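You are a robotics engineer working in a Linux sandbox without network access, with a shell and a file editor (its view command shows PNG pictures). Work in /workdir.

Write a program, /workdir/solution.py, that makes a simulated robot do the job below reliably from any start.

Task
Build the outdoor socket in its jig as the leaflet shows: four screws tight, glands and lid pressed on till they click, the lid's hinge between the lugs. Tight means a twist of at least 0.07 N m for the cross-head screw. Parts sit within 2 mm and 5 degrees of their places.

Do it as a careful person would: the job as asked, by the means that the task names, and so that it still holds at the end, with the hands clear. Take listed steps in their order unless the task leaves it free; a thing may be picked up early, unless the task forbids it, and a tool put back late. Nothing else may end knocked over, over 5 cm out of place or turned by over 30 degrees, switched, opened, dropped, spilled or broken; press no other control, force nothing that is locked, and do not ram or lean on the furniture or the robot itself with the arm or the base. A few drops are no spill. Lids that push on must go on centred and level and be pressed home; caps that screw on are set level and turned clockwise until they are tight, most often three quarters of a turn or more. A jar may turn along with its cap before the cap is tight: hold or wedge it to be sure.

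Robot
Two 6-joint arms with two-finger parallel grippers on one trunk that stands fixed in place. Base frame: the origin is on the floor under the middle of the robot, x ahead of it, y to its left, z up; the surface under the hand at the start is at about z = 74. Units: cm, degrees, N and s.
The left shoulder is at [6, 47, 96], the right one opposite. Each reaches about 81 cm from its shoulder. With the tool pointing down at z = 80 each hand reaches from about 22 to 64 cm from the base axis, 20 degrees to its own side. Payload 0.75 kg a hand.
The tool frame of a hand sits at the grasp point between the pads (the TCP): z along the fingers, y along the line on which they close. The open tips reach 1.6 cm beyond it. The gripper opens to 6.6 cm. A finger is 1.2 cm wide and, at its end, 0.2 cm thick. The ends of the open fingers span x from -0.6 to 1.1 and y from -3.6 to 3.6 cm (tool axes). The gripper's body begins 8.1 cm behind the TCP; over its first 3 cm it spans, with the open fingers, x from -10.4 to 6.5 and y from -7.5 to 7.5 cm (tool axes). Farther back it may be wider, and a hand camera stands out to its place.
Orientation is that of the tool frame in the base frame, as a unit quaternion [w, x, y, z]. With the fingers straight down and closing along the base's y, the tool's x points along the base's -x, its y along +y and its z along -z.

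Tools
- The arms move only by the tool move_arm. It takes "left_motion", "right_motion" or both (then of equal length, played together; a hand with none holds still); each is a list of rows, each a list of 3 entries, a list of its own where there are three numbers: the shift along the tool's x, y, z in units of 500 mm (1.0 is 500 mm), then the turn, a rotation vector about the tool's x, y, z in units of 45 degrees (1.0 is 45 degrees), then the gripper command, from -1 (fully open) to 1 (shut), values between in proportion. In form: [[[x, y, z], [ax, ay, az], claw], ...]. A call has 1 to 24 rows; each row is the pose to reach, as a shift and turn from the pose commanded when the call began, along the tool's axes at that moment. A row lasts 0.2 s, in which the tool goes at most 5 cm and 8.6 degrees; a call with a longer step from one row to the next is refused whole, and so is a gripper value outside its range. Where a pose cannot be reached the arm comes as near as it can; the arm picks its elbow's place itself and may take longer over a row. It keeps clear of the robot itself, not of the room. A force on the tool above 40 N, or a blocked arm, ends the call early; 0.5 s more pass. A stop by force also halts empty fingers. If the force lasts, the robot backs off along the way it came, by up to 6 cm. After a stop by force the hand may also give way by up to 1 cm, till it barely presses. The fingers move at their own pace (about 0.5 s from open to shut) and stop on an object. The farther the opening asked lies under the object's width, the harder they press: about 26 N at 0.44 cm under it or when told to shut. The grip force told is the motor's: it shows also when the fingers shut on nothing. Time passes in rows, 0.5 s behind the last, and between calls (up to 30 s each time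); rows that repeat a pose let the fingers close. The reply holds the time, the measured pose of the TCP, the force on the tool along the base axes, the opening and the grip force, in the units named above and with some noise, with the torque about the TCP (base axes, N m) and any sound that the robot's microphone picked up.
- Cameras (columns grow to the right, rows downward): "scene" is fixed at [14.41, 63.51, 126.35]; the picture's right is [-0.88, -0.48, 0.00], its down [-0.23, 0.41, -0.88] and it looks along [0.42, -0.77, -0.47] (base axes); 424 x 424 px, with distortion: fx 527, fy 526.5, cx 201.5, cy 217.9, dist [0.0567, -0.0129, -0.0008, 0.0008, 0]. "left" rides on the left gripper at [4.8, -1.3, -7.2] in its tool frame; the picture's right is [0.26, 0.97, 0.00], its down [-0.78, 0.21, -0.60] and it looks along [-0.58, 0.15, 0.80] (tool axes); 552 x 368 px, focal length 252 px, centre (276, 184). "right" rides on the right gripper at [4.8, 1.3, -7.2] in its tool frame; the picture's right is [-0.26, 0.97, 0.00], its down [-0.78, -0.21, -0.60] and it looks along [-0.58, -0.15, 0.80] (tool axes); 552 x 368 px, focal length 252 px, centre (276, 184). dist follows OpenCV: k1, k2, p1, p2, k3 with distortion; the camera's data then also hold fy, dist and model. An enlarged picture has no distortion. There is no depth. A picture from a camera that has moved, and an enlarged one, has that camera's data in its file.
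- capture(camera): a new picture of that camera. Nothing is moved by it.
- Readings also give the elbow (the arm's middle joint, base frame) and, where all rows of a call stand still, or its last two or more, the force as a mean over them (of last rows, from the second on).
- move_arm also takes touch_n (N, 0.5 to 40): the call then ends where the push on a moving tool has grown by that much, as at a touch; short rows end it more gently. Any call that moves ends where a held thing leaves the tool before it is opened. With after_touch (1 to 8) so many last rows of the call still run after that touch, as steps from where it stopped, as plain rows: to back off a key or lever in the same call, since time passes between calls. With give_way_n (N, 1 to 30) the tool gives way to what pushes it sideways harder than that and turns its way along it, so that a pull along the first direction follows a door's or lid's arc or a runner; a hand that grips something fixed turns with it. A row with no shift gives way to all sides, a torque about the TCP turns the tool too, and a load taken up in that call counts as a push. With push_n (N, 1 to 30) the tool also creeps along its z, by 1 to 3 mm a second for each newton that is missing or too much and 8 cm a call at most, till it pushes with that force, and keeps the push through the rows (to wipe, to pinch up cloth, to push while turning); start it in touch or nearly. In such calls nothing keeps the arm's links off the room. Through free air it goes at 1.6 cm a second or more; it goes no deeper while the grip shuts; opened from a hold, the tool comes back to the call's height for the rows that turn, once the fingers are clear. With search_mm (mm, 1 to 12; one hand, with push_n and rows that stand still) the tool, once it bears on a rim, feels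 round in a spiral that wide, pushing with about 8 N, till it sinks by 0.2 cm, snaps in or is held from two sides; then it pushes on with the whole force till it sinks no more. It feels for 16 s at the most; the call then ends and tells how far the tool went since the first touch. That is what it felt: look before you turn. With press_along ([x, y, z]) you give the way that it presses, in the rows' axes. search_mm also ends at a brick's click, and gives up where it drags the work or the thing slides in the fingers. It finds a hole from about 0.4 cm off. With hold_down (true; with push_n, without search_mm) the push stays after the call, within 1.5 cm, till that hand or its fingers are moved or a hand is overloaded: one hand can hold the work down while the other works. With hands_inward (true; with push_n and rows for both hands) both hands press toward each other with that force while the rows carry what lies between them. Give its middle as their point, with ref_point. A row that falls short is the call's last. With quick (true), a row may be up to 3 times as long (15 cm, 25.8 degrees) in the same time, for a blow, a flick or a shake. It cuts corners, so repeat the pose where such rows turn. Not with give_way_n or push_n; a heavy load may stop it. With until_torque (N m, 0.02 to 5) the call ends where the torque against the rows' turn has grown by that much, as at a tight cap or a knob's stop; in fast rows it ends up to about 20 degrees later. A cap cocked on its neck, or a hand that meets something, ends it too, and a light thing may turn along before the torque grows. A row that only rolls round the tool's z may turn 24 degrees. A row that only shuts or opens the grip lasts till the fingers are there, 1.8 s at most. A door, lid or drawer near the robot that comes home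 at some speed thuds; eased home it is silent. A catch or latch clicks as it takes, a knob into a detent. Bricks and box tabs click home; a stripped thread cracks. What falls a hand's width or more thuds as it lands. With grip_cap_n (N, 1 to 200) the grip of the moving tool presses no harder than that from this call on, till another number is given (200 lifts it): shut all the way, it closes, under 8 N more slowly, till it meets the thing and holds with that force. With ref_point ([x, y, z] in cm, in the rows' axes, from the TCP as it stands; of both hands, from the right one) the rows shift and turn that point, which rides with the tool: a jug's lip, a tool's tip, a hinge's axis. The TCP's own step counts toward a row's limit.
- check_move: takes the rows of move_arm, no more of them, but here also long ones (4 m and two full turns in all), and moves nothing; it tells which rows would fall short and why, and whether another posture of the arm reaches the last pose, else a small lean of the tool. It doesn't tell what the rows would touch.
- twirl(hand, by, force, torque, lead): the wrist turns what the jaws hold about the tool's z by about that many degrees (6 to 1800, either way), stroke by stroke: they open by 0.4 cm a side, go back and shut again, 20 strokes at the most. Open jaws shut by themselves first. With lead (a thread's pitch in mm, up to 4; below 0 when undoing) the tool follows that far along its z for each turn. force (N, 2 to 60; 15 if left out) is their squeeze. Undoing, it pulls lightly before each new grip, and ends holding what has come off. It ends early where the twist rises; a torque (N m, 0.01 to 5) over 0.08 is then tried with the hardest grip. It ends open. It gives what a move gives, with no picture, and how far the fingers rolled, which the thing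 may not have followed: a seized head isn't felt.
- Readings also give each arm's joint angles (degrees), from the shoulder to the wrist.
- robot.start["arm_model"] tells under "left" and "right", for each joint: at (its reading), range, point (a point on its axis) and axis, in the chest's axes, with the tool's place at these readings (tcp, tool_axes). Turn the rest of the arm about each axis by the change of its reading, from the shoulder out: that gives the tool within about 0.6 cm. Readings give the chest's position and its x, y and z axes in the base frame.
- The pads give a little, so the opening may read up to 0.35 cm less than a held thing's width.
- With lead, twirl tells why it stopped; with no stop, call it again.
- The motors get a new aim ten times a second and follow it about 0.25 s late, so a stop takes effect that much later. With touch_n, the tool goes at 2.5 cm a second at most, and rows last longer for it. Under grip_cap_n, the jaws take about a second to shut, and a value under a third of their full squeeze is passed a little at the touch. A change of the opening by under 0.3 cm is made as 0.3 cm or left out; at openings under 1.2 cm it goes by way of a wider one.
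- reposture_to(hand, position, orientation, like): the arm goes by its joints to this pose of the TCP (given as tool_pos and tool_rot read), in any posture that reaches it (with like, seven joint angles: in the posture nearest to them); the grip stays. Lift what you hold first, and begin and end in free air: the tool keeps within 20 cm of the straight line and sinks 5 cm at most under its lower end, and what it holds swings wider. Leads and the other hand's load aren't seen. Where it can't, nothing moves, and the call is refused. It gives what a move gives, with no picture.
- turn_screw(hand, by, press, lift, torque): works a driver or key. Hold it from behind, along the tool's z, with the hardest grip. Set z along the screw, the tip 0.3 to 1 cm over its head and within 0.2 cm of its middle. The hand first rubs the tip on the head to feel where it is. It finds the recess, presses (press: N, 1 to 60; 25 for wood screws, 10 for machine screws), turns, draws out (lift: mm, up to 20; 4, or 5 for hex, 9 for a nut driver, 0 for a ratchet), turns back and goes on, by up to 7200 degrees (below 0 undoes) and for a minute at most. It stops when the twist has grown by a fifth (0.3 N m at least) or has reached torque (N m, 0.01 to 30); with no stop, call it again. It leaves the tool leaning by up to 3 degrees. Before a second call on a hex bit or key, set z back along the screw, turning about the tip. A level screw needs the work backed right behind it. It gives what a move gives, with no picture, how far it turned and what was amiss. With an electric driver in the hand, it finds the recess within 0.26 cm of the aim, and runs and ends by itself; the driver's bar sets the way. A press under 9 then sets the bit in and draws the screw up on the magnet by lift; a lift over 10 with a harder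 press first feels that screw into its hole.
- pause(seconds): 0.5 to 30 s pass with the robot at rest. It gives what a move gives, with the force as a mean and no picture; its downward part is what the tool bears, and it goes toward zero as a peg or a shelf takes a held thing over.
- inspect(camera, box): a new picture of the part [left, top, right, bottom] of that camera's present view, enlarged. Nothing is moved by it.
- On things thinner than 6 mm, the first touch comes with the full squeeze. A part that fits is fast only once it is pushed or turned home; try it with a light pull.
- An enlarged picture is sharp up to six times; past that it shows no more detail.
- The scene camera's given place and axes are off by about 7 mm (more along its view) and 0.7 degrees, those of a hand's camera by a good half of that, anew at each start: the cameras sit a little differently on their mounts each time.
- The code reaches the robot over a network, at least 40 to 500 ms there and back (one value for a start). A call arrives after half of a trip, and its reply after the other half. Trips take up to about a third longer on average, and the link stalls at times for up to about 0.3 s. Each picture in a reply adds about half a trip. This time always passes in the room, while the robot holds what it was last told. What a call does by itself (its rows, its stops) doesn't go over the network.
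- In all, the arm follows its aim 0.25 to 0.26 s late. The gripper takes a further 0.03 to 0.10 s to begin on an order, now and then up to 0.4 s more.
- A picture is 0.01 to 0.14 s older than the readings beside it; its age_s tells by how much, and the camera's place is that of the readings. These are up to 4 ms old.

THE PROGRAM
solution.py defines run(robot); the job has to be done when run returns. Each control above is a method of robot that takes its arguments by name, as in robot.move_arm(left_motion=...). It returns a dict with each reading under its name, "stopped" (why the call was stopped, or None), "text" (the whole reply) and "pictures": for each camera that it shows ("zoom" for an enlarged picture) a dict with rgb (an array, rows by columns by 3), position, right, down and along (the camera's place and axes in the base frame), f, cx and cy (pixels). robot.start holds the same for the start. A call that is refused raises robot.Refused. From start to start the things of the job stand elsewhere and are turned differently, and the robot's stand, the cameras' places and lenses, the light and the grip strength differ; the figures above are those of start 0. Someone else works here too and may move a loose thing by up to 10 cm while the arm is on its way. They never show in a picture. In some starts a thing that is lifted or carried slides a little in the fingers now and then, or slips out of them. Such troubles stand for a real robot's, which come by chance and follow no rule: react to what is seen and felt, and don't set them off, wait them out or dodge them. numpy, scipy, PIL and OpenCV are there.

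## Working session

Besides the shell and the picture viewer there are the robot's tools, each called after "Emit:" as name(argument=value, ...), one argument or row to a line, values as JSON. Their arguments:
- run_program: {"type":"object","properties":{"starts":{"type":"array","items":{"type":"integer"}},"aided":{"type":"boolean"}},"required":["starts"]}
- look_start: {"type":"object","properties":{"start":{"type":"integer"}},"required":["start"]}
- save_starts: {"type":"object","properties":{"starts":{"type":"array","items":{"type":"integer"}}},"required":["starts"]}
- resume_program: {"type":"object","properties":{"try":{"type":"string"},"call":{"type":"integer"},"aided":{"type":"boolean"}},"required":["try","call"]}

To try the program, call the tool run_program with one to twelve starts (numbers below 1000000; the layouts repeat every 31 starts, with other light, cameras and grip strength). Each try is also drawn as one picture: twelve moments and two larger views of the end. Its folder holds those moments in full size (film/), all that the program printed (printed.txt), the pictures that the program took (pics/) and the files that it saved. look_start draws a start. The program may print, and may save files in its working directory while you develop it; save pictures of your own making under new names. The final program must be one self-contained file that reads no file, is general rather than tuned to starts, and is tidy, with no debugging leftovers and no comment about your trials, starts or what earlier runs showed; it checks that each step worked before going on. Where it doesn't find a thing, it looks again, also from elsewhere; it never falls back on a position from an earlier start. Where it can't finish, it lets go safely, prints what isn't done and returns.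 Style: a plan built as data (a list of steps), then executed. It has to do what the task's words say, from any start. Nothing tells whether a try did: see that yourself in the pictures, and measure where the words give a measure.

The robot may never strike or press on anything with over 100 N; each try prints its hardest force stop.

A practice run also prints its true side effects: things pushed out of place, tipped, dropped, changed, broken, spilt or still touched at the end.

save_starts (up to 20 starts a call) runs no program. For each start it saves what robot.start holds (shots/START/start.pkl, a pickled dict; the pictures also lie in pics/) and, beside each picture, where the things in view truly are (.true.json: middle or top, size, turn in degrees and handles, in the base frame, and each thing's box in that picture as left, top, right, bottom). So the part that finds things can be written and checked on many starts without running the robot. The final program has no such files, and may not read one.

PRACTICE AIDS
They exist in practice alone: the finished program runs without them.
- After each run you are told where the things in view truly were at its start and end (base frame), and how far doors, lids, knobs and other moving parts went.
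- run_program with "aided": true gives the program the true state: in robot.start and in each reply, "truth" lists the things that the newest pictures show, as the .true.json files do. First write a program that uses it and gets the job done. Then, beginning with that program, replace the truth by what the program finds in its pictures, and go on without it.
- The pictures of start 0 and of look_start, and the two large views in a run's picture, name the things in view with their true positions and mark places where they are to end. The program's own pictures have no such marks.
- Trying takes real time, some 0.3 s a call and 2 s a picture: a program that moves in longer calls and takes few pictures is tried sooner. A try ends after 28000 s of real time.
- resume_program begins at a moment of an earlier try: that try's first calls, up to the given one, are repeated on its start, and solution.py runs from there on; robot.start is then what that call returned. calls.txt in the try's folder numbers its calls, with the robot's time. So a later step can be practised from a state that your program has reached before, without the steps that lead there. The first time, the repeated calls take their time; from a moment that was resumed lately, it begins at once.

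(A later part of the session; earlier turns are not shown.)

```bash
cd /workdir; cat src/80_hands.py; cat src/88_plan.py src/90_run.py
```

```text
# ---------------------------------------------------------------- picking up and setting down

RELAYS = [(x, y) for x in (29, 32, 35, 38, 41, 44) for y in range(-18, 19, 3)]


class Hands(Eyes):
    """Picks parts up, and passes them from hand to hand or from grip to grip by way of the table."""

    def risk(self, arm, part, grip, T, obstacles, seated=False):
        """How awkward it is to hold a part at T, coming from above or along the seat's axis; inf if the arm cannot."""
        tool = T @ grip.T
        if tool[2, 2] > -0.15:
            return np.inf
        drop, lift = (T[:3, 2] * grip.drop, T[:3, 2] * part.lift) if seated else (0, Z * 3)
        opening = grip.loose if seated else grip.opening
        way = arm.through([pose(lift) @ tool, pose(drop) @ tool], spare=2.5)
        if way is None:
            return np.inf
        above, q = way
        balls = np.vstack([self.balls(arm, p, opening, False) for p in (q, above)])
        tips, body = (self.room(balls[which], obstacles, False) for which in (balls[:, 3] == 0, balls[:, 3] > 0))
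        if tips < part.gap or body < 0 or balls[:, 2].min() < TABLE - 0.1 and part is not self.gasket:
            return np.inf
        cramp = min(arm.leeway(q), arm.leeway(above), 15)
        straight = min(abs(q[4]), abs(above[4]))
        near = 0.3 / (min(tips, 2) - part.gap + 0.2) + 1 / (min(body, 2.5) + 0.3) - 0.35
        near += 2.5 * max(1.5 - self.room(balls[balls[:, 3] > 0], [t for t in obstacles if t is self.driver]), 0)
        stretch = max(45 - q[2], 0) / 20 + 250 / min(q[2], above[2]) ** 2
        return near + 3 / cramp + max(20 - straight, 0) / 10 + grip.cost / 2 + seated * (stretch + grip.drop_cost)

    def choices(self, part, ways, poses, seated=False):
        """For each arm and grip that can hold the part in one of these poses: the least risk, and that pose."""
        obstacles, found = self.placed(part), {}
        for arm, grip, T in itertools.product(self.arms, ways, poses):
            risk = self.risk(arm, part, grip, T, obstacles, seated)
            if risk < found.get((arm, grip), (np.inf,))[0]:
                found[arm, grip] = risk, T
        return found

    def relays(self, part, rests, away=0.0):
        """Poses on the table at free places that both hands reach, at least so far from where the part is."""
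        def space(place):
            ball = np.array([[*place, TABLE + 5, 0]])
            return min([6.0] + [t.shape.distance(apply(inv(t.T), ball[:, :3] - Z * h))[0] - part.radius
                                for t in self.placed(part) for h in (4.5, 2)])

        def rank(place):
            far = max(norm(arm.shoulder[:2] - place) for arm in self.arms)
            return max(far - 56, 0) + 2 * (6 - space(place)) + 0.05 * norm(part.T[:2, 3] - place)

        best = []
        for place in sorted(RELAYS, key=rank):
            apart = norm(part.T[:2, 3] - place) > away and all(norm(np.subtract(place, p)) > 5 for p in best)
            if apart and space(place) > 1.5:
                best.append(place)
        return [T for place in best[:4] for rest in rests
                for T in part.facings(flat(*place, TABLE) @ rest, 60 if part.round and rest[2, 2] > 0.9 else 15)]

    def first_move(self, part, starts, ends, relays):
        """The arm, the grip, the poses between which to move the part, and whether that is an end and no relay."""
        def cheapest(options, poses, bound):
            """The best of these ways to hold the part that also works in one of the poses."""
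            found = (bound,)
            for (arm, grip), (risk, T) in options:
                for place in poses if risk + grip.cost / 2 + 0.35 < found[0] else ():
                    if not grip.rough or place[2, :3] @ T[2, :3] > 0.85:
                        found = min(found, (risk + self.risk(arm, part, grip, place, obstacles), arm, grip, T, place),
                                    key=lambda f: f[0])
            return found

        obstacles = self.placed(part)
        best = min(((risk + ends[key][0], *key, T, ends[key][1], True)
                    for key, (risk, T) in starts.items() if key in ends), key=lambda move: move[0], default=(np.inf,))
        starts, ends = (sorted(options.items(), key=lambda option: option[1][0]) for options in (starts, ends))
        for relay in relays if starts and ends else ():
            poses = part.alike(relay)[::2 if part.round else 1]
            onward = cheapest(ends, poses, best[0] - starts[0][1][0] - 0.5)
            there = cheapest(starts, poses, best[0] - onward[0] - 0.2) if len(onward) > 1 else ()
            if len(there) > 1:
                best = (there[0] + onward[0] + 0.2, *there[1:], False)
        return best[1:]

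    def plan(self, part, aside=False, goals=()):
        """The next move with a part: the arm, the grip, the pose to bring it to, and whether that is the last move.

        None if there is no way.  The part is to go to its seat, or to one of the `goals`, or `aside` on the table.
        """
        toppled = part.up[2] < (0.5 if part.round else -0.5)
        pinches = [grip for waist in part.waists[:1 + toppled] for grip in part.pinches(waist)]
        starts = {**self.choices(part, part.grips, part.alike(part.T)), **self.choices(part, pinches, [part.T])}
        seats = part.alike(self.jig.T @ part.seat)[:None if part.round else 1]
        ends = self.choices(part, part.grips, goals or seats, not goals)
        upright = [rest for rest in part.rests if rest[2, 2] > 0.9]
        present = max(part.rests, key=lambda rest: max(T[2, :3] @ part.up for T in part.alike(rest)))
        same = [present] if part.tumbled else []
        better = [rest for rest in part.rests if 0.5 < rest[2, 2] - part.up[2] < 1.6]
        if aside:
            ends = {(arm, copy.copy(grip)): end for (arm, grip), end in ends.items()}
        move = self.first_move(part, starts, ends, self.relays(part, upright + same, 12 * aside))
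        last = bool(move) and move[-1]
        if not move and starts and ends and better:
            poses = [T for relay in self.relays(part, better)[::2] for T in part.alike(relay)[::1 + 3 * part.round]]
            ends = self.choices(part, [grip for grip in pinches if not grip.rough], poses)
            move = self.first_move(part, starts, ends, self.relays(part, same))
        if not move:
            return None
        arm, grip, start, goal, _ = move
        grip.cost += 0.3                       # so that another one gets its turn if this one fails
        grip = copy.copy(grip)
        grip.T = inv(part.T) @ start @ grip.T
        return arm, grip, goal @ inv(start) @ part.T, last

    def carrier(self, part):
        """The stand if the part is on it, else the part itself."""
        return self.stand if any(held is part for held, _ in self.stand.holds) else part

    def detach(self, part):
        """Notes that a part no longer goes with any other thing."""
        for thing in self.things:
            thing.hold([h for h in thing.holds if thing is not part and h[0] is not part])

    def pick(self, arm, part, grip):
        """Takes hold of a part and lifts it.  Gives False if it lies elsewhere than was thought."""
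        def above(height):
            """The tool's pose on its way in, where the fingers' ends are so far over the part's top."""
            T = part.T @ grip.T
            return T @ pose(Z * (height + part.heights.max() - apply(T, TIP)[2]) / T[2, 2])

        before, onward = part.T, [part.T @ grip.T, pose(Z * 3) @ part.T @ grip.T]
        self.open_hand(arm, grip.opening)
        self.travel(arm, onward[1] if arm.through([above(2.5), *onward]) is None else above(2.5), *onward)
        carrier = self.carrier(part)
        if not self.locate(arm, carrier, 1.0, 8):
            carrier.lose()
            return False
        if carrier is not part and not self.locate(arm, part, 0.4, 8):
            if part.fallen:
                self.detach(part)
            self.carrier(part).lose()
            return False
        moved = untwist(inv(before) @ part.T)
        risk = self.risk(arm, part, grip, part.T, self.placed(part))
        if norm(moved[:3]) > 2.5 or norm(moved[3:]) > 20 or risk == np.inf:
            return False
        for _ in range(4):
            arm.go(above(0.6), rest=2)
            if not self.locate(arm, part, 0.1):
                part.losses += 1
                return False
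            if norm(arm.off(above(0.6))) < 0.3:
                break
        goal = part.T @ grip.T
        floor = part.heights.min() if part.tumbled else TABLE
        dig = floor - apply(goal, hand_cloud(grip.opening, arm.sign)[:, :3])[:, 2].min()
        within = min(0.15, (grip.opening - grip.width) / 4)
        if dig > -0.3 * part.tumbled:
            arm.settle(pose(Z * (dig + 0.3)) @ goal, within=within, depth=0.15)
            arm.feel(pose(Z * dig) @ goal, -Z, 0.6, step=0.12)
        else:
            if within < 0.12:
                arm.settle(above(0.3), goal[:3, 2], within=within)
            arm.settle(goal, goal[:3, 2], within=0.15, depth=0.1, tries=8)
        tool = arm.T
        arm.jaws(0, part.squeeze)
        if not grip.least < arm.width < grip.width + 0.3:
            arm.jaws(grip.opening)
            arm.go(above(2))
            part.fallen = True
            return False
        arm.held, arm.grip, arm.grasped, part.losses = part, inv(tool) @ part.T, arm.width, 0
        arm.grip[1, 3] = inv(grip.T)[1, 3]
        self.detach(part)
        seat = self.jig.T @ part.seat
        arm.go(pose((seat[:3, 2] if norm((part.T - seat)[:3, 3]) < 2 else Z) * 3) @ arm.T, step=0.6, rest=2)
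        arm.lifted = arm.q
        if not grip.rough:
            self.regard(arm, 0.15, 2)
        return True

    def release(self, arm, opening):
        part, arm.held = arm.held, None
        part.T = arm.T @ arm.grip
        arm.jaws(opening)
        return part

    def set_down(self, arm, grip, T):
        """Sets the held part on the table."""
        part = arm.held
        self.travel(arm, pose(Z * 3) @ T @ inv(arm.grip), T @ inv(arm.grip))
        if not grip.rough:
            self.regard(arm)
        tool = T @ inv(arm.grip)
        arm.go(pose(Z * 1.0) @ tool, step=0.5)
        arm.feel(tool, -Z, 1.2, apply(arm.grip, part.shape.centre))
        arm.push([np.zeros(3)])
        self.release(arm, grip.opening)
        part.T, part.fallen = levelled(pose(np.r_[part.T[:2, 3], T[2, 3]], part.T), T[2, :3]), True
        part.askew = part.tumbled
        arm.go(pose(Z * 3.5) @ arm.T, rest=2)
        if not self.locate(arm, part, 0.8, 48 if grip.rough else 8):
            part.lose()

    def put_down(self, arm):
        """Sets the held part on the table in the easiest way that there is."""
        part, grip = arm.held, copy.copy(self.errand[1])
        part.T, grip.T = arm.T @ arm.grip, inv(arm.grip)
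        obstacles = self.placed(part)
        for rests in (part.rests, [part.resting(0 * X)]):      # a screw may have to be stood on its tip
            poses = [T for relay in self.relays(part, rests) for T in part.alike(relay)[::1 + part.round]]
            risks = [self.risk(arm, part, grip, T, obstacles) + 3 * (1 - T[2, 2]) for T in poses]
            if min(risks, default=np.inf) < np.inf:
                self.set_down(arm, grip, poses[np.argmin(risks)])
                return


# ---------------------------------------------------------------- the plan

def make_plan(job):
    """The steps in the leaflet's order: what each is for, its method and that method's arguments."""
    return [
        ('see how the cameras sit', job.calibrate_cameras),
        ('find the jig and see how the arms read', job.calibrate_arms),
        ('find the parts and the driver', job.survey),
        ('set the box into the jig', job.fit, job.box, job.seat_box),
        ('lay the terminal strip into its pocket', job.place_strip),
        *[('press in the ' + gland.name, job.press_in, gland) for gland in job.glands],
        ('lay the gasket on the box', job.fit, job.gasket, job.seat_gasket),
        ('set the insert on the gasket', job.fit, job.insert, job.seat_insert),
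        *[('stand %s in its hole' % screw.name, job.fit, screw, job.seat_screw) for screw in job.screws],
        *[('drive %s tight' % job.screws[k].name, job.drive, job.screws[k]) for k in (0, 3, 1, 2)],
        ('put the driver back', job.stow_driver),
        ('press the lid on', job.fit, job.lid, job.seat_lid),
        ('take the hands clear', job.clear_hands),
    ]


def attempt(job, task, step, arguments):
    """Does a step, and again if it goes wrong.  Tells whether it worked in the end."""
    for _ in range(7):
        try:
            step(*arguments)
            return True
        except (Trouble, job.robot.Refused) as trouble:
            print('Trying to %s: %s' % (task, trouble))
    return False


def run(robot):
    job = Job(robot)
    plan = make_plan(job)
    for number, (task, step, *arguments) in enumerate(plan):
        if not attempt(job, task, step, arguments):
            job.give_up()
            print('Not done: ' + '; '.join(left[0] for left in plan[number:]))
            return
    print('The socket is built.')
```

```bash
cd /workdir; cat src/60_cell.py
```

```text
# ---------------------------------------------------------------- the bench

LEANS = (0, 8, 15, 22, 29, 36, 44, 52)
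SURE = 0.62      # share of its outline that a thing must show


class Thing:
    """Something on the bench.  `height` is that of its origin where it is first found.

    It looks the same again after a turn by `period`; 0 stands for any turn.
    `tumbles` are the turns into the poses in which it may lie after a fall; `sunk` are poses in a hole of the stand.
    """

    def __init__(self, name, shape, height, colour=None, period=360, tumbles=()):
        self.name, self.shape, self.height = name, shape, height
        self.colour, self.period = colour, period
        self.radius = norm(shape.points - shape.centre, axis=1).max()
        self.T = self.last_seen = None
        self.fixed = self.fallen = self.askew = False
        self.pad, self.focus, self.sunk = 0.0, shape.points, []
        self.clarity, self.losses = SURE, 0
        self.hold([])
        self.skin = np.vstack([np.linspace(s.a, s.b, 9).reshape(-1, 3) for s in shape.solids])
        self.spots = self.skin[np.unique((self.skin / min(1.5, self.radius / 2)).round(), axis=0, return_index=True)[1]]
        self.rests = [self.resting(turn) for turn in tumbles]

    def resting(self, turn):
        """Its pose when it is turned so and lies on the ground with its middle over the origin."""
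        R = rot(turn)
        return pose(-np.r_[R[:2] @ self.shape.centre, (self.shape.points @ R[2]).min()], R)

    @property
    def sure(self):
        """The share of its outline that it must show: less each time that it is lost."""
        return max(self.clarity * 0.85 ** self.losses, 0.32)

    @property
    def middle(self):
        return apply(self.T, self.shape.centre)

    @property
    def up(self):
        """The vertical in the thing's own axes."""
        return self.T[2, :3]

    @property
    def tumbled(self):
        return self.up[2] < 0.9

    @property
    def heights(self):
        return apply(self.T, self.shape.points)[:, 2]

    def spun(self, T, angles):
        """The pose T turned about the vertical through the thing's middle."""
        return [T @ pose(self.shape.centre, rot(T[2, :3] * a)) @ pose(-self.shape.centre) for a in angles]

    def facings(self, T, step):
        """The pose T turned about the vertical in all the ways that look different."""
        return self.spun(T, np.arange(0, (self.period or 1) if abs(T[2, 2]) > 0.9 else 360, step))

    def hold(self, pairs):
        """Notes the things that come with this one, each with its place; it is known by their looks too."""
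        self.holds = pairs
        self.look = Shape(self.shape.solids + [s.moved(place) for t, place in pairs for s in t.shape.solids],
                          self.shape.marks + [m.moved(place) for t, place in pairs for m in t.shape.marks])

    def put(self, T):
        """Notes where the thing lies, and with it all that comes with it."""
        self.T = T
        for thing, place in self.holds:
            thing.T = None if T is None else T @ place

    def lose(self, fallen=False):
        self.last_seen, self.fixed = np.r_[self.middle[:2], TABLE + 1], False
        self.fallen |= fallen and bool(self.rests)
        self.losses += 1
        self.put(None)


class Grip:
    """A way to hold a part: the fingers' ends meet it at height z, `ahead` and `aside` of its axis.

    The fingers come with `opening`.  At the seat they let go with `loose`, from `drop` above it.
    In a `rough` grip the part may turn till it is `least` wide.
    """

    def __init__(self, width, opening, z, heading, lean, flipped, ahead, aside, cost):
        R = pointing(heading, lean) @ rot(Z * 180 * flipped)
        self.T = pose(rot(Z * heading) @ (ahead, aside, z) - R @ TIP, R)
        self.width, self.opening, self.flipped = width, opening, flipped
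        self.loose, self.drop, self.drop_cost = opening, 0.0, 0.0
        self.least, self.rough = max(width - 0.5, width / 2), False
        self.cost = cost + lean / 60 + 0.12 * ahead


def grips(width, opening, z, headings, leans, aheads=(0,), asides=(0,), plain=0.0, cost=0.0):
    """All of these grips.  `plain` is the further cost of a hand whose camera is on the robot's side."""
    return [Grip(width, opening, z, heading, lean, flipped, ahead, aside, cost + (not flipped) * plain)
            for heading in headings for lean in leans for flipped in (True, False) for ahead in aheads
            for aside in asides if ahead <= lean / 9]


def past(solids, ways):
    """The grips whose fingers keep off these solids of the part while they shut."""
    shape = Shape(solids)
    return [g for g in ways if all(shape.distance(apply(g.T, hand_cloud(opening, 1)[:, :3])).min() > 0.3
                                   for opening in (g.width, (g.width + g.opening) / 2, g.opening))]


class Part(Thing):
    """A part of the socket.  `seat` is its place in the jig; it comes there along its axis from `lift` away.

    `waists` are heights on its axis about which it may be pinched from any side, the second when it has toppled.
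    """

    def __init__(self, name, shape, height, colour, period, tumbles, seat, lift, ways, waists, squeeze=200, gap=0.15):
        super().__init__(name, shape, height, colour, period, tumbles)
        self.seat, self.lift, self.grips, self.waists, self.squeeze, self.gap = seat, lift, ways, waists, squeeze, gap
        self.round = shape in (GLAND, SCREW)
        self.misfit = (0.2, 0.25, 3.0)         # how far it may seem off its seat: across, in height and turned
        self.span = 6.0                        # a pinch wider than this is a poor hold
        self.chance = np.random.default_rng(0)

    def alike(self, T):
        """The poses that are as good as T."""
        return [T @ turned(Z * a) for a in np.arange(0, 360, 7.5 if self.round else self.period)]

    def ease(self, play, drops=(0.0,), gap=0.12, cost=0.0):
        """Has the fingers open by no more than `play` at the seat, and stop where they are still `gap` off the box."""
        for grip in self.grips:
            grip.loose = grip.width + play
            cloud = apply(grip.T, np.vstack([hand_cloud(w, 1)[:, :3] for w in (grip.width, grip.loose)]))
            grip.drop = next((d for d in drops if BOX.distance(apply(self.seat, cloud + Z * d)).min() > gap), drops[-1])
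            grip.drop_cost = cost * (grip.drop ** 2 - drops[0] ** 2)

    def pinches(self, waist):
        """Grips on whatever stands out most at a waist as the part lies now.  They only serve to move it."""
        axis = min(self.T[:3, :3].T, key=lambda a: abs(a[2]))
        frame = inv(self.T) @ flat(*apply(self.T, Z * waist), math.degrees(math.atan2(axis[1], axis[0])))
        points, found = apply(inv(frame), self.skin), []
        for lean, flipped in itertools.product(LEANS[::2] + LEANS[-1:], (True, False)):
            z, ahead, sides = max(points[:, 2].min() + 0.1 + lean / 130, -0.15), min(lean / 80, 0.4), []
            for heading in range(0, 360, 15):
                x, y, depth = apply(inv(Grip(0, 0, z, heading, lean, flipped, ahead, 0, 0).T), points).T
                back = TIP[2] - depth
                caught = (back > -0.08) & (x > -0.25 - 0.36 * back) & (x < 1.0 + 0.205 * back)
                sides.append([(y * s * (-1) ** flipped - 0.1 * np.maximum(back, 0))[caught].max() for s in (1, -1)])
            widths = np.sum(sides, 1)
            for k in np.nonzero(widths < OPEN - 0.22)[0]:
                aside = (sides[k][0] - sides[k][1]) / 2
                grip = Grip(widths[k], min(widths[k] + 1.2, OPEN), z, 15 * k, lean, flipped, ahead, aside, 1)
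                grip.T = frame @ grip.T
                grip.rough = bool(k % 6 or widths[k] > min(widths[k - 1], widths[k + 1]) + 0.05)
                if grip.rough or self.round:
                    grip.least = max(widths.min() - 1.5, 0.2)
                    grip.cost += grip.rough + 0.7 * (widths[k] - widths.min())
                grip.cost += 4 * max(widths[k] - self.span, 0)
                grip.cost += self.chance.uniform(0, 0.5)       # so that others get their turn
                found.append(grip)
        return found


@functools.lru_cache(maxsize=32)
def hand_cloud(opening, sign):
    """Balls (x, y, z, radius) that cover the gripper, in the tool's frame."""
    balls = []
    for back in np.r_[0:4.6:0.3, 5, 5.8, 7]:
        xs = np.linspace(max(-0.11 - 0.36 * back, -2.8), 0.86 + 0.205 * back + 0.8 * (back > 4.6), 3)
        ys = np.linspace(min(0.1 * back, 0.6), min(0.23 + 0.432 * back, 2.7), 2 + (back > 1.5))
        balls += [(x, s * (opening / 2 + y), 1.6 - back, 0) for x in xs for s in (-1, 1) for y in ys]
    balls += [(x, y, z, 0.8) for x in (-1.6, 2.4) for y in np.linspace(-7, 7, 11) for z in (-7.4, -8.8)]
    balls += [(x, y, z, 1.0)
              for x, z in ((-6, -8.9), (-7.9, -8.9), (-9.7, -8.9), (-10.6, -10.6), (-10, -12.8), (-7, -12.8))
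              for y in (-2, 0, 2)]
    balls += [(-1, 0, z, 4.2) for z in (-11.5, -14.5, -17.5, -20)] + [(5, 1.3 * sign, -7.7, 2.0)]
    return np.array(balls)


class Bench:
    """The two arms among the things, and how they get about without touching any."""

    def __init__(self, robot):
        self.robot = robot
        self.left, self.right = self.arms = Arm(robot, 'left'), Arm(robot, 'right')
        sides, around = (0, 90, 180, 270), range(0, 360, 10)
        faces = [0 * X, 90 * X, 90 * Y, 180 * X]
        self.jig = Thing('jig', JIG, PLATE, 'dark', 90)
        self.stand = Thing('stand', STAND, TABLE + 1.3, 'brown')
        self.driver = Thing('electric driver', DRIVER, TABLE + 0.6, 'blue')
        self.driver.pad, self.driver.lift = 0.4, BORE_DEPTH + 1
        self.driver.focus = DRIVER.points[DRIVER.points[:, 2] < 12]
        self.block = Thing('tool block', BLOCK, TABLE + 7)
        self.bore = Thing('hole in the tool block', BORE, TABLE + 7, period=0)
        self.hole = Thing('screw hole', SCREW_HOLE, PLATE + FLANGE, period=0)
        self.rest = Thing('gasket rest', REST, TABLE + 1.3)
        self.rest.pad = 0.15
        self.box = Part('box', BOX, TABLE, 'white', 180, faces, np.eye(4), 7.2,
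                        grips(6.0, OPEN, 3.9, sides, LEANS, (0, 0.8), plain=0.6) +
                        grips(6.0, OPEN, 4.3, sides, (29, 33, 36, 40), (0.8, 1.2), plain=0.6, cost=0.5),
                        (3.8, 1.2), gap=0.1)
        self.strip = Part('terminal strip', STRIP, TABLE, 'white', 180, faces, pose(Z * 0.3), 6.5,
                          grips(1.5, 2.8, 1.17, (0, 180), LEANS + (12, 18, 25), (0, 0.7, 1.0, 1.3), plain=0.3) +
                          grips(3.4, 4.6, 0.6, (90, 270), LEANS, cost=1.0), (0.9,), gap=0.0)
        nut = [g for z, cost in ((0.6, 0), (0.72, 0.6), (0.84, 1.6))
               for g in grips(2.28, 3.0, z, (0,), (30, 37, 44, 51, 58, 64), (0.13,), cost=cost)]
        self.glands = [Part(side + ' gland', GLAND, TABLE + 1.3, 'white', 60, np.outer((0, 69, 91, 136, 180), X),
                            pose((0, 3 * s, GLAND_HEIGHT), rot(X * -90 * s)), 2.2, nut, (0.6,), gap=0.05)
                       for side, s in (('right', -1), ('left', 1))]
        self.gasket = Part('gasket', GASKET, TABLE + 1.3, 'dark', 90, faces[:1], pose(Z * BOX_HEIGHT), 2.5,
                           grips(0.42, 1.5, -0.15, sides, LEANS, asides=(-2.8, 2.8), plain=0.3), (), 10)
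        self.insert = Part('insert', INSERT, TABLE + 2.9, 'blue', 360,
                           [0 * X, 71 * X, -71 * X, 71 * Y, -71 * Y, 180 * X], pose(Z * (BOX_HEIGHT + 0.2)), 4.8,
                           past(INSERT.solids[-2:], grips(4.62, 5.8, 0.75, around, LEANS, plain=0.3)), (1.0, -0.7))
        self.lid = Part('lid', LID, TABLE, 'blue', 360, [0 * X, 180 * X, 70 * Y, -70 * Y], pose(Z * FLANGE), 3.0,
                        past(LID.solids[1:], grips(5.3, OPEN, 0.35, around, LEANS, plain=0.3)), (0.55,), gap=0.0)
        head = [g for z, cost in ((-0.4, 0), (-0.3, 0.8))
                for g in grips(0.9, 1.6, z, (0,), LEANS[1:], cost=cost) if not g.flipped]
        self.screws = [Part('screw %d' % (k + 1), SCREW, TABLE + 2.2, 'white', 0, [81 * X],
                            pose((HOLE * sx, HOLE * sy, FLANGE + 0.8)), 2.6, head, (-0.3, -1.4), 12, gap=0.02)
                       for k, (sx, sy) in enumerate([(1, 1), (1, -1), (-1, 1), (-1, -1)])]
        self.strip.ease(0.45, np.arange(0.65, 4, 0.05), 0.1, cost=2)
        self.gasket.ease(1.0, np.arange(0.2, 1, 0.05), cost=8)
        self.glands[0].ease(0.35)
        self.screws[0].ease(0.4, (0.4,))
        self.driver.clarity, self.hole.clarity, self.strip.misfit = 0.5, 0.55, (0.25, 0.2, 4)
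        self.lid.span, self.lid.misfit = 5.4, (0.25, 0.4, 9)
        for screw in self.screws:
            screw.clarity, screw.misfit = 0.4, (0.25, 0.3, 20)
        self.stand.hold([(t, pose(p)) for t, p in zip(self.glands + self.screws, GLAND_PLACES + SCREW_PLACES)])
        for part, place in self.stand.holds:
            part.sunk = [pose(Z * place[2, 3])]
        self.driver.hold([(self.block, pose(Z * BORE_DEPTH))])
        self.bore.holds = [(self.block, np.eye(4))]
        self.gasket.hold([(self.rest, np.eye(4))])
        self.things = [self.jig, self.stand, self.driver, self.box, self.insert, self.lid, self.gasket, self.strip,
                       *self.glands, *self.screws, self.block, self.rest]

    def other(self, arm):
        return self.left if arm is self.right else self.right

    def holder(self, thing):
        return next((arm for arm in self.arms if arm.held is thing), None)

    def placed(self, *but):
        """The things that are known to lie somewhere."""
        return [t for t in self.things if t.T is not None and t not in but and not self.holder(t)]

    @staticmethod
    def balls(arm, q, opening, carried=True):
        T, (_, _, elbow, wrist, _, _), _ = arm.true_links(q)
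        cloud = hand_cloud(round(opening, 1), arm.sign)
        parts = [np.c_[apply(T, cloud[:, :3]), cloud[:, 3]], np.c_[np.linspace(wrist, elbow, 7)[1:], np.full(6, 4.5)]]
        if carried and arm.held:
            parts.append(np.c_[apply(T @ arm.grip, arm.held.spots), np.full(len(arm.held.spots), 0.3)])
        return np.vstack(parts)

    @staticmethod
    def room(balls, obstacles, tips=True):
        """The least gap between the balls and the table, the back of the bench, the trunk or an obstacle."""
        P, r = balls[:, :3], balls[:, 3]
        low = P[:, 2] - TABLE - r + (not tips) * (r == 0) * 5
        back, trunk = BACK + 0.3 * (P[:, 2] - TABLE) - P[:, 0] - r, (P[:, ::2] - TRUNK).max(1) - r
        gap = min(low.min(), back.min(), trunk.min(), 5.0)
        for thing in obstacles:
            near = norm(P - thing.middle, axis=1) < thing.radius + thing.pad + r + max(gap, 0)
            if near.any():
                gap = min(gap, (thing.shape.distance(apply(inv(thing.T), P[near])) - r[near]).min() - thing.pad)
        return gap

    def crowding(self, arm, path, margin, limit):
        """By how much the arm comes nearer to anything than `margin` (less at both ends); counted up to `limit`."""
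        obstacles = self.placed()
        other = self.other(arm)
        theirs = cKDTree(self.balls(other, other.q, other.width)[:, :3])

        def gap(q):
            balls = self.balls(arm, q, arm.width)
            return min(self.room(balls, obstacles), (theirs.query(balls[::4, :3])[0] - balls[::4, 3]).min() - 6)

        ends = [(q, gap(q)) for q in (path[0], path[-1])]
        worst = 0.0
        for q in path[1:-1:3] + path[2:-1:3] + path[3:-1:3]:
            worst = max(worst, min([margin] + [g - 0.25 + 0.08 * np.abs(q - end).max() for end, g in ends]) - gap(q))
            if worst > limit:
                break
        return worst

    @staticmethod
    def leg(start, end):
        """Joint angles from one posture to another.  The forearm does not roll while the wrist is nearly straight."""
        count = int(np.abs((end - start) * (1, 1, 0.7, 0.4, 0.4, 0.3)).max() / 1.6) + 1
        path = np.linspace(start, end, count + 1)[1:]
        share = np.cumsum(np.clip(np.abs(path[:, 4]) - 12, 0.01, 12))
        path[:, 3::2] = start[3::2] + np.outer(share / share[-1], (end - start)[3::2])
        return list(path)

    def paths(self, arm, goal, margin):
        """Paths of joint angles to a posture: those with room to spare, and after them the least narrow ones."""
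        narrow, limit = [], 0.5
        for route in self.routes(arm, goal):
            if any(q is None for q in route):
                continue
            path = [arm.q]
            for q in route:
                path += self.leg(path[-1], q)
            lack = self.crowding(arm, path, margin, limit)
            if lack == 0:
                yield path
            elif lack < limit:
                narrow, limit = [path] + narrow, lack
        yield from narrow

    def exits(self, arm, q):
        """Postures a short straight way off this one, first those that have most room on the way."""
        T, obstacles, found = arm.tool(q), self.placed(), []
        compass = unit(np.array([w for w in itertools.product((0, -1, 1), (0, -1, 1), (1, 0)) if any(w)]))
        for way in [-T[:3, 2], *compass]:
            stops = [(arm.solve if way[2] < 1 else arm.nearest)(pose(way * d) @ T, q) for d in (0.6, 1.2, 2.5, 4)]
            if all(p is not None and np.abs(p - q).max() < 45 for p in stops):
                gaps = [min(self.room(self.balls(arm, p, arm.width), obstacles), 2.5) for p in stops]
                found.append((np.dot(gaps, (4, 2, 1, 1)) + 0.3 * way[2], stops[-1]))
        return [p for _, p in sorted(found, key=lambda f: -f[0])] or [q]

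    def routes(self, arm, goal):
        """Ways to a posture, the plainest first: each is a list of postures to pass."""
        def raised(q, reach):
            T = arm.tool(q)
            inward = unit((arm.shoulder - T[:3, 3]) * (1, 1, 0))
            return arm.solve(pose((Z * draw.uniform(0, 1) + inward * draw.uniform(0, 0.7)) * reach) @ T, q)

        yield [goal]
        ends, draw = [self.exits(arm, q) for q in (arm.q, goal)], np.random.default_rng(0)
        yield [ends[0][0], ends[1][0], goal]
        for k in range(400):
            first, last = (exits[min(draw.geometric(0.5), len(exits)) - 1] for exits in ends)
            middle = [raised(q, min(4 + k / 3, 22)) for q in (first, last)]
            if k > 50 and k % 2:
                via = (first + last) / 2 + draw.normal(size=6) * (15, 15, 15, 35, 25, 35) - (0, 18, 0, 0, 0, 0)
                middle.insert(1, np.clip(via, JOINT_LOW + 5, JOINT_HIGH - 5))
            yield [first, *middle, last, goal]

    def travel(self, arm, T, *onward, margin=2.0):
        """Takes the hand through free air to a posture, or to a pose from which it can go `onward` to others."""
        way = [T] if np.ndim(T) == 1 else arm.through([T, *onward])
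        if way is None:
            raise Trouble('the %s arm does not reach where it should' % arm.side)
        other = self.other(arm)
        passed = np.linspace(arm.T, arm.tool(way[0]), 6)[1:, :3, 3]
        if norm(passed - other.T[:3, 3], axis=1).min() < 32 and not other.held:
            self.park(other)
        self.transit(arm, way[0], margin)

    def transit(self, arm, goal, margin):
        for path in itertools.islice(self.paths(arm, goal, margin), 12):
            if arm.allowed(path[1:]):
                stopped = arm.follow(path[1:2] + path[2:-3:2] + path[max(len(path) - 3, 2):], rest=2)
                if stopped:
                    raise Trouble('the %s arm was stopped on its way: %s' % (arm.side, stopped))
                return
        raise Trouble('there is no free way for the %s arm' % arm.side)

    def open_hand(self, arm, opening):
        """Sets the opening of an empty hand, after backing off from whatever its fingers would meet."""
        for _ in range(3):
            if self.room(self.balls(arm, arm.q, opening), self.placed()) < 0.3:
                arm.follow(self.leg(arm.q, self.exits(arm, arm.q)[0]), rest=2)
        arm.jaws(opening)

    def park(self, arm):
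        T = pose((28, -30 * arm.sign, 106), pointing(20 * arm.sign, 5))
        if norm(arm.off(T)) > 4:
            self.transit(arm, arm.solve(T), 2.0)
```

```bash
cd /workdir; awk "/^STEP 11 /,/^STEP 12 /" runs/075_start238/dev.txt | grep -v "chi \|feel\|settle\|jaws\|line up\|MARK\|doubt\|wriggle" | cut -c1-190 | head -60; cat dev/e_screw.py
```

```text
STEP 11 stand screw 3 in its hole
SETUP True 12 topple
[648] plan ('screw 3', (False,), 'right', 29, array([ 0. ,  0. , -0.4]), 'n', array([48.48, -2.61]), -128, array([ 0.48, -0.  , -0.87]), True)
  [653 p182] r sees stand 0.84 n323 reach 1.3 d [ 0.12  0.1  -0.01] [ 0.2  0.1 -0.6]
  [654 p183] r sees screw 3 0.98 n131 reach 0.7 d [-0.02  0.01  0.02] [ 0.   0.1 -0.3]
  [656 p184] r sees screw 3 0.97 n153 reach 0.4 d [ 0.03 -0.01 -0.03] [-0.   0.2  0. ]
  [661 p185] r sees screw 3 0.99 n222 reach 0.3 d [-0.01  0.04 -0.03] [-2.2  2.2 -0. ]
[661] pick (True, 0.83, array([ 0.02,  0.02, -0.03, -1.22,  3.2 , -0.38]))
  [666 p186] r sees jig 0.56 n1505 reach 0.3 d [ 0.04 -0.01 -0.12] [ 0.  -0.2  0.1]
  [667 p187] r sees screw hole 0.47 n59 reach 0.3 d [-0.01  0.04 -0.01] [-0.1 -0.   0. ]
  [668 p188] r sees screw 3 0.96 n224 reach 0.2 d [-0.03  0.    0.01] [ 0.1  0.  -0.1]
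  [669 p189] r sees screw hole 0.52 n59 reach 0.1 d [-0.02  0.05 -0.03] [-0.1 -0.   0. ]
  [674 p190] r sees screw 3 0.95 n223 reach 0.2 d [-0.02  0.    0.01] [-0.1 -0.1 -0.1]
  [675 p191] r sees screw hole 0.40 n60 reach 0.2 d [ 0.12 -0.04  0.05] [ 0.1  0.1 -0. ]
  [679 p192] r sees screw 3 0.44 n118 reach 0.2 d [0.08 0.08 0.41] [ 1.2  7.5 -4.8]
  [679 p192] r sees screw 3 0.36 n84 reach 0.2 d [-0.18  0.17 -0.22] [-0.1 -4.3  0.9]
  [679 p192] r sees screw 3 0.52 n90 reach 0.2 d [0.06 0.09 0.38] [ 1.  -8.5 -6.8]
  [679 p192] r sees screw 3 0.40 n139 reach 0.2 d [0.16 0.09 0.06] [3.9 6.8 2.8]
  [679 p192] r sees screw 3 0.47 n160 reach 0.2 d [ 0.01 -0.06  0.08] [-2.8  5.5 -1.3]
  [679 p192] r sees screw 3 0.47 n153 reach 0.2 d [ 0.02 -0.08 -0.02] [-0.1 -0.1 -0.7]
  [679 p192] r sees screw 3 0.51 n171 reach 0.2 d [0.15 0.01 0.13] [-3.8 -0.2  0.1]
  [679 p192] r sees screw 3 0.63 n81 reach 0.2 d [ 0.23 -0.01  0.18] [-1.8 -4.9  0.6]
  [679 p192] r sees screw 3 0.52 n94 reach 0.2 d [ 0.22 -0.02  0.13] [-1.8 -5.2 -4.4]
  [679 p192] r sees screw 3 0.47 n152 reach 0.2 d [0.17 0.01 0.2 ] [ 3.3 -2.3  2.8]
  [679 p192] r sees screw 3 0.45 n150 reach 0.2 d [0.3  0.01 0.09] [-5.7 -7.1 -3.2]
  [679 p192] r sees screw 3 0.55 n163 reach 0.2 d [0.05 0.05 0.47] [ 3.2  6.4 -2.9]
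  [679 p192] r sees screw 3 0.70 n149 reach 0.2 d [-0.05  0.06  0.52] [ 1.7  0.6 -3.9]
  swing 0.70 n149 ev 53 tilt 89
TOPPLED topple True 89.4776305260657
  TRUTH cross-head screw [48.3, -2.4, 82.0] yaw -40.0 tilt 16 [80.9, 83.1]
trouble in 11 stand screw 3 in its hole : dropped: toppled
  [684 p193] r sees screw 3 0.80 n141 reach 0.6 d [-0.23  0.17 -0.15] [-5.3 -7.  -1.6]
TROUBLE in 11 stand screw 3 in its hole : the right arm does not reach where it should
  [687 p194] r sees screw 3 0.72 n165 reach 0.6 d [ 0.05 -0.04  0.05] [-0.6  0.4 -0.1]
TROUBLE in 11 stand screw 3 in its hole : the right arm does not reach where it should
  [690 p195] r sees screw 3 0.75 n159 reach 0.6 d [ 0.04 -0.03  0.02] [-1.1  0.3 -0.2]
TROUBLE in 11 stand screw 3 in its hole : the right arm does not reach where it should
  [693 p196] r sees screw 3 0.78 n159 reach 0.6 d [-0.02  0.02 -0.02] [-0.7  0.5 -0.3]
TROUBLE in 11 stand screw 3 in its hole : the right arm does not reach where it should
  [696 p197] r sees screw 3 0.77 n161 reach 0.6 d [ 0.01 -0.01  0.01] [-0.3  0.2  0.1]
TROUBLE in 11 stand screw 3 in its hole : the right arm does not reach where it should
  [699 p198] r sees screw 3 0.78 n157 reach 0.6 d [-0.05  0.04 -0.04] [0.3 0.2 0.1]
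TROUBLE in 11 stand screw 3 in its hole : the right arm does not reach where it should
TROUBLE: gave up
# deliberate misses of the screw holes
class Capped(Exception): pass
def experiment(b):
    import time
    rng=np.random.default_rng(int(abs(b.robot.start['left_wrist_force'][0])*1000+b.robot.start['left_tool_pos'][0]*100+b.robot.start['right_tool_pos'][2]*1e4))
    _line=Job.line_up; _seat=Job.seat_screw; _send=Arm.send; S=dict(miss=None,adopt=0,mode=None); began=[0]
    def line_up(self,arm,seat,height,ref,within=0.08):
        if ref is self.hole and S['miss'] is not None:
            seat=pose(S['miss'])@seat; print('MISS',S['miss'],'ahead',S['miss']@unit(arm.T[:3,2]*(1,1,0))); S['miss']=None
        T,point=_line(self,arm,seat,height,ref,within)
        if (S['adopt'] if ref is self.hole else S['other']): T=arm.adopt(T,-seat[:3,2],point)
        return T,point
    def seat_screw(arm,grip,seat):
        mode,S['mode']=S['mode'],None
        if mode in ('topple','leave'):
            b.hole.T=pose(seat[:3,3]-Z*0.8); b.locate(arm,b.jig); b.locate(arm,b.hole,0.15)
            f=unit(arm.T[:3,2]*(1,1,0))*rng.choice((-1,1,1))
            above,point=b.line_up(arm,pose(b.hole.T[:3,3]+0.45*f+0.8*Z,seat),1.5,b.hole,0.06)
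            arm.go(pose(-Z*0.75)@above,step=0.25,rest=2)
            arm.go(pose(-Z*1.1-0.5*f)@above,step=0.15,rest=2); arm.go(pose(-Z*1.5-0.6*f)@above,step=0.15,rest=2)
            g=arm.grip; print('TOPPLED',mode,f@arm.T[:3,2]>0,b.regard_screw(arm)); near_truth(b,'cross-head',seat[:3,3])
            if mode=='leave': arm.grip=g; b.leave(arm,grip,seat); return
            arm.go(pose(Z*0.3)@above,step=0.4); b.retried=True; raise Trouble('dropped: toppled')
        return _seat(b,arm,grip,seat)
    def send(self,aims,rest=1,**o):
        if b.robot.n-began[0]>CAP: raise Capped()
        return _send(self,aims,rest,**o)
    _sits=Job.sits
    def sits(self,arm,part,seat):
        r=_sits(self,arm,part,seat)
        if part in self.screws:
            fit,rest=self.lying(arm,part,flat(*seat[:2,3],seat[2,3]-0.8),part.rests)
            print('LYING',r,'%.2f n%d ev %.0f merit %.2f shown %.2f'%(fit.score,fit.count,fit.evidence,fit.merit,fit.shown),rest is None); near_truth(b,'cross-head',seat[:3,3])
        return r
    Job.line_up=line_up; Arm.send=send; Job.sits=sits
    S['other']=rng.random()<0.6; print('OTHER',S['other'])
    topple=rng.integers(9,13)
    for k,(task,step,*args) in enumerate(make_plan(b)):
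        if k<(b.extra or 0) or k>12: continue
        b.extra=k; mark(b,'s%d'%k); print('STEP',k,task); t0=time.process_time(); began[0]=b.robot.n
        if k>=9:
            a=rng.uniform(0,2*np.pi); S['adopt']=rng.random()<0.6; args[0].squeeze=rng.choice((12,200)).item(); args[1]=seat_screw
            S['mode']=rng.choice(('topple','leave','leave')) if k==topple else None
            S['miss']=None if k==topple else 0.32*np.array([np.cos(a),np.sin(a),0])
            print('SETUP',S['adopt'],args[0].squeeze,S['mode'])
        for attempt in range(7):
            try: step(*args); break
            except (Trouble,b.robot.Refused) as e: print('TROUBLE in' if 'dropped' not in str(e) else 'trouble in',k,task,':',e)
            except Capped: print('TROUBLE: capped in',k); return
            if time.process_time()-t0>CAP*1.0: print('TROUBLE: slow in',k); return
        else: print('TROUBLE: gave up'); return
        print('CPU %.0f'%(time.process_time()-t0))
    print('ALL DONE')
```

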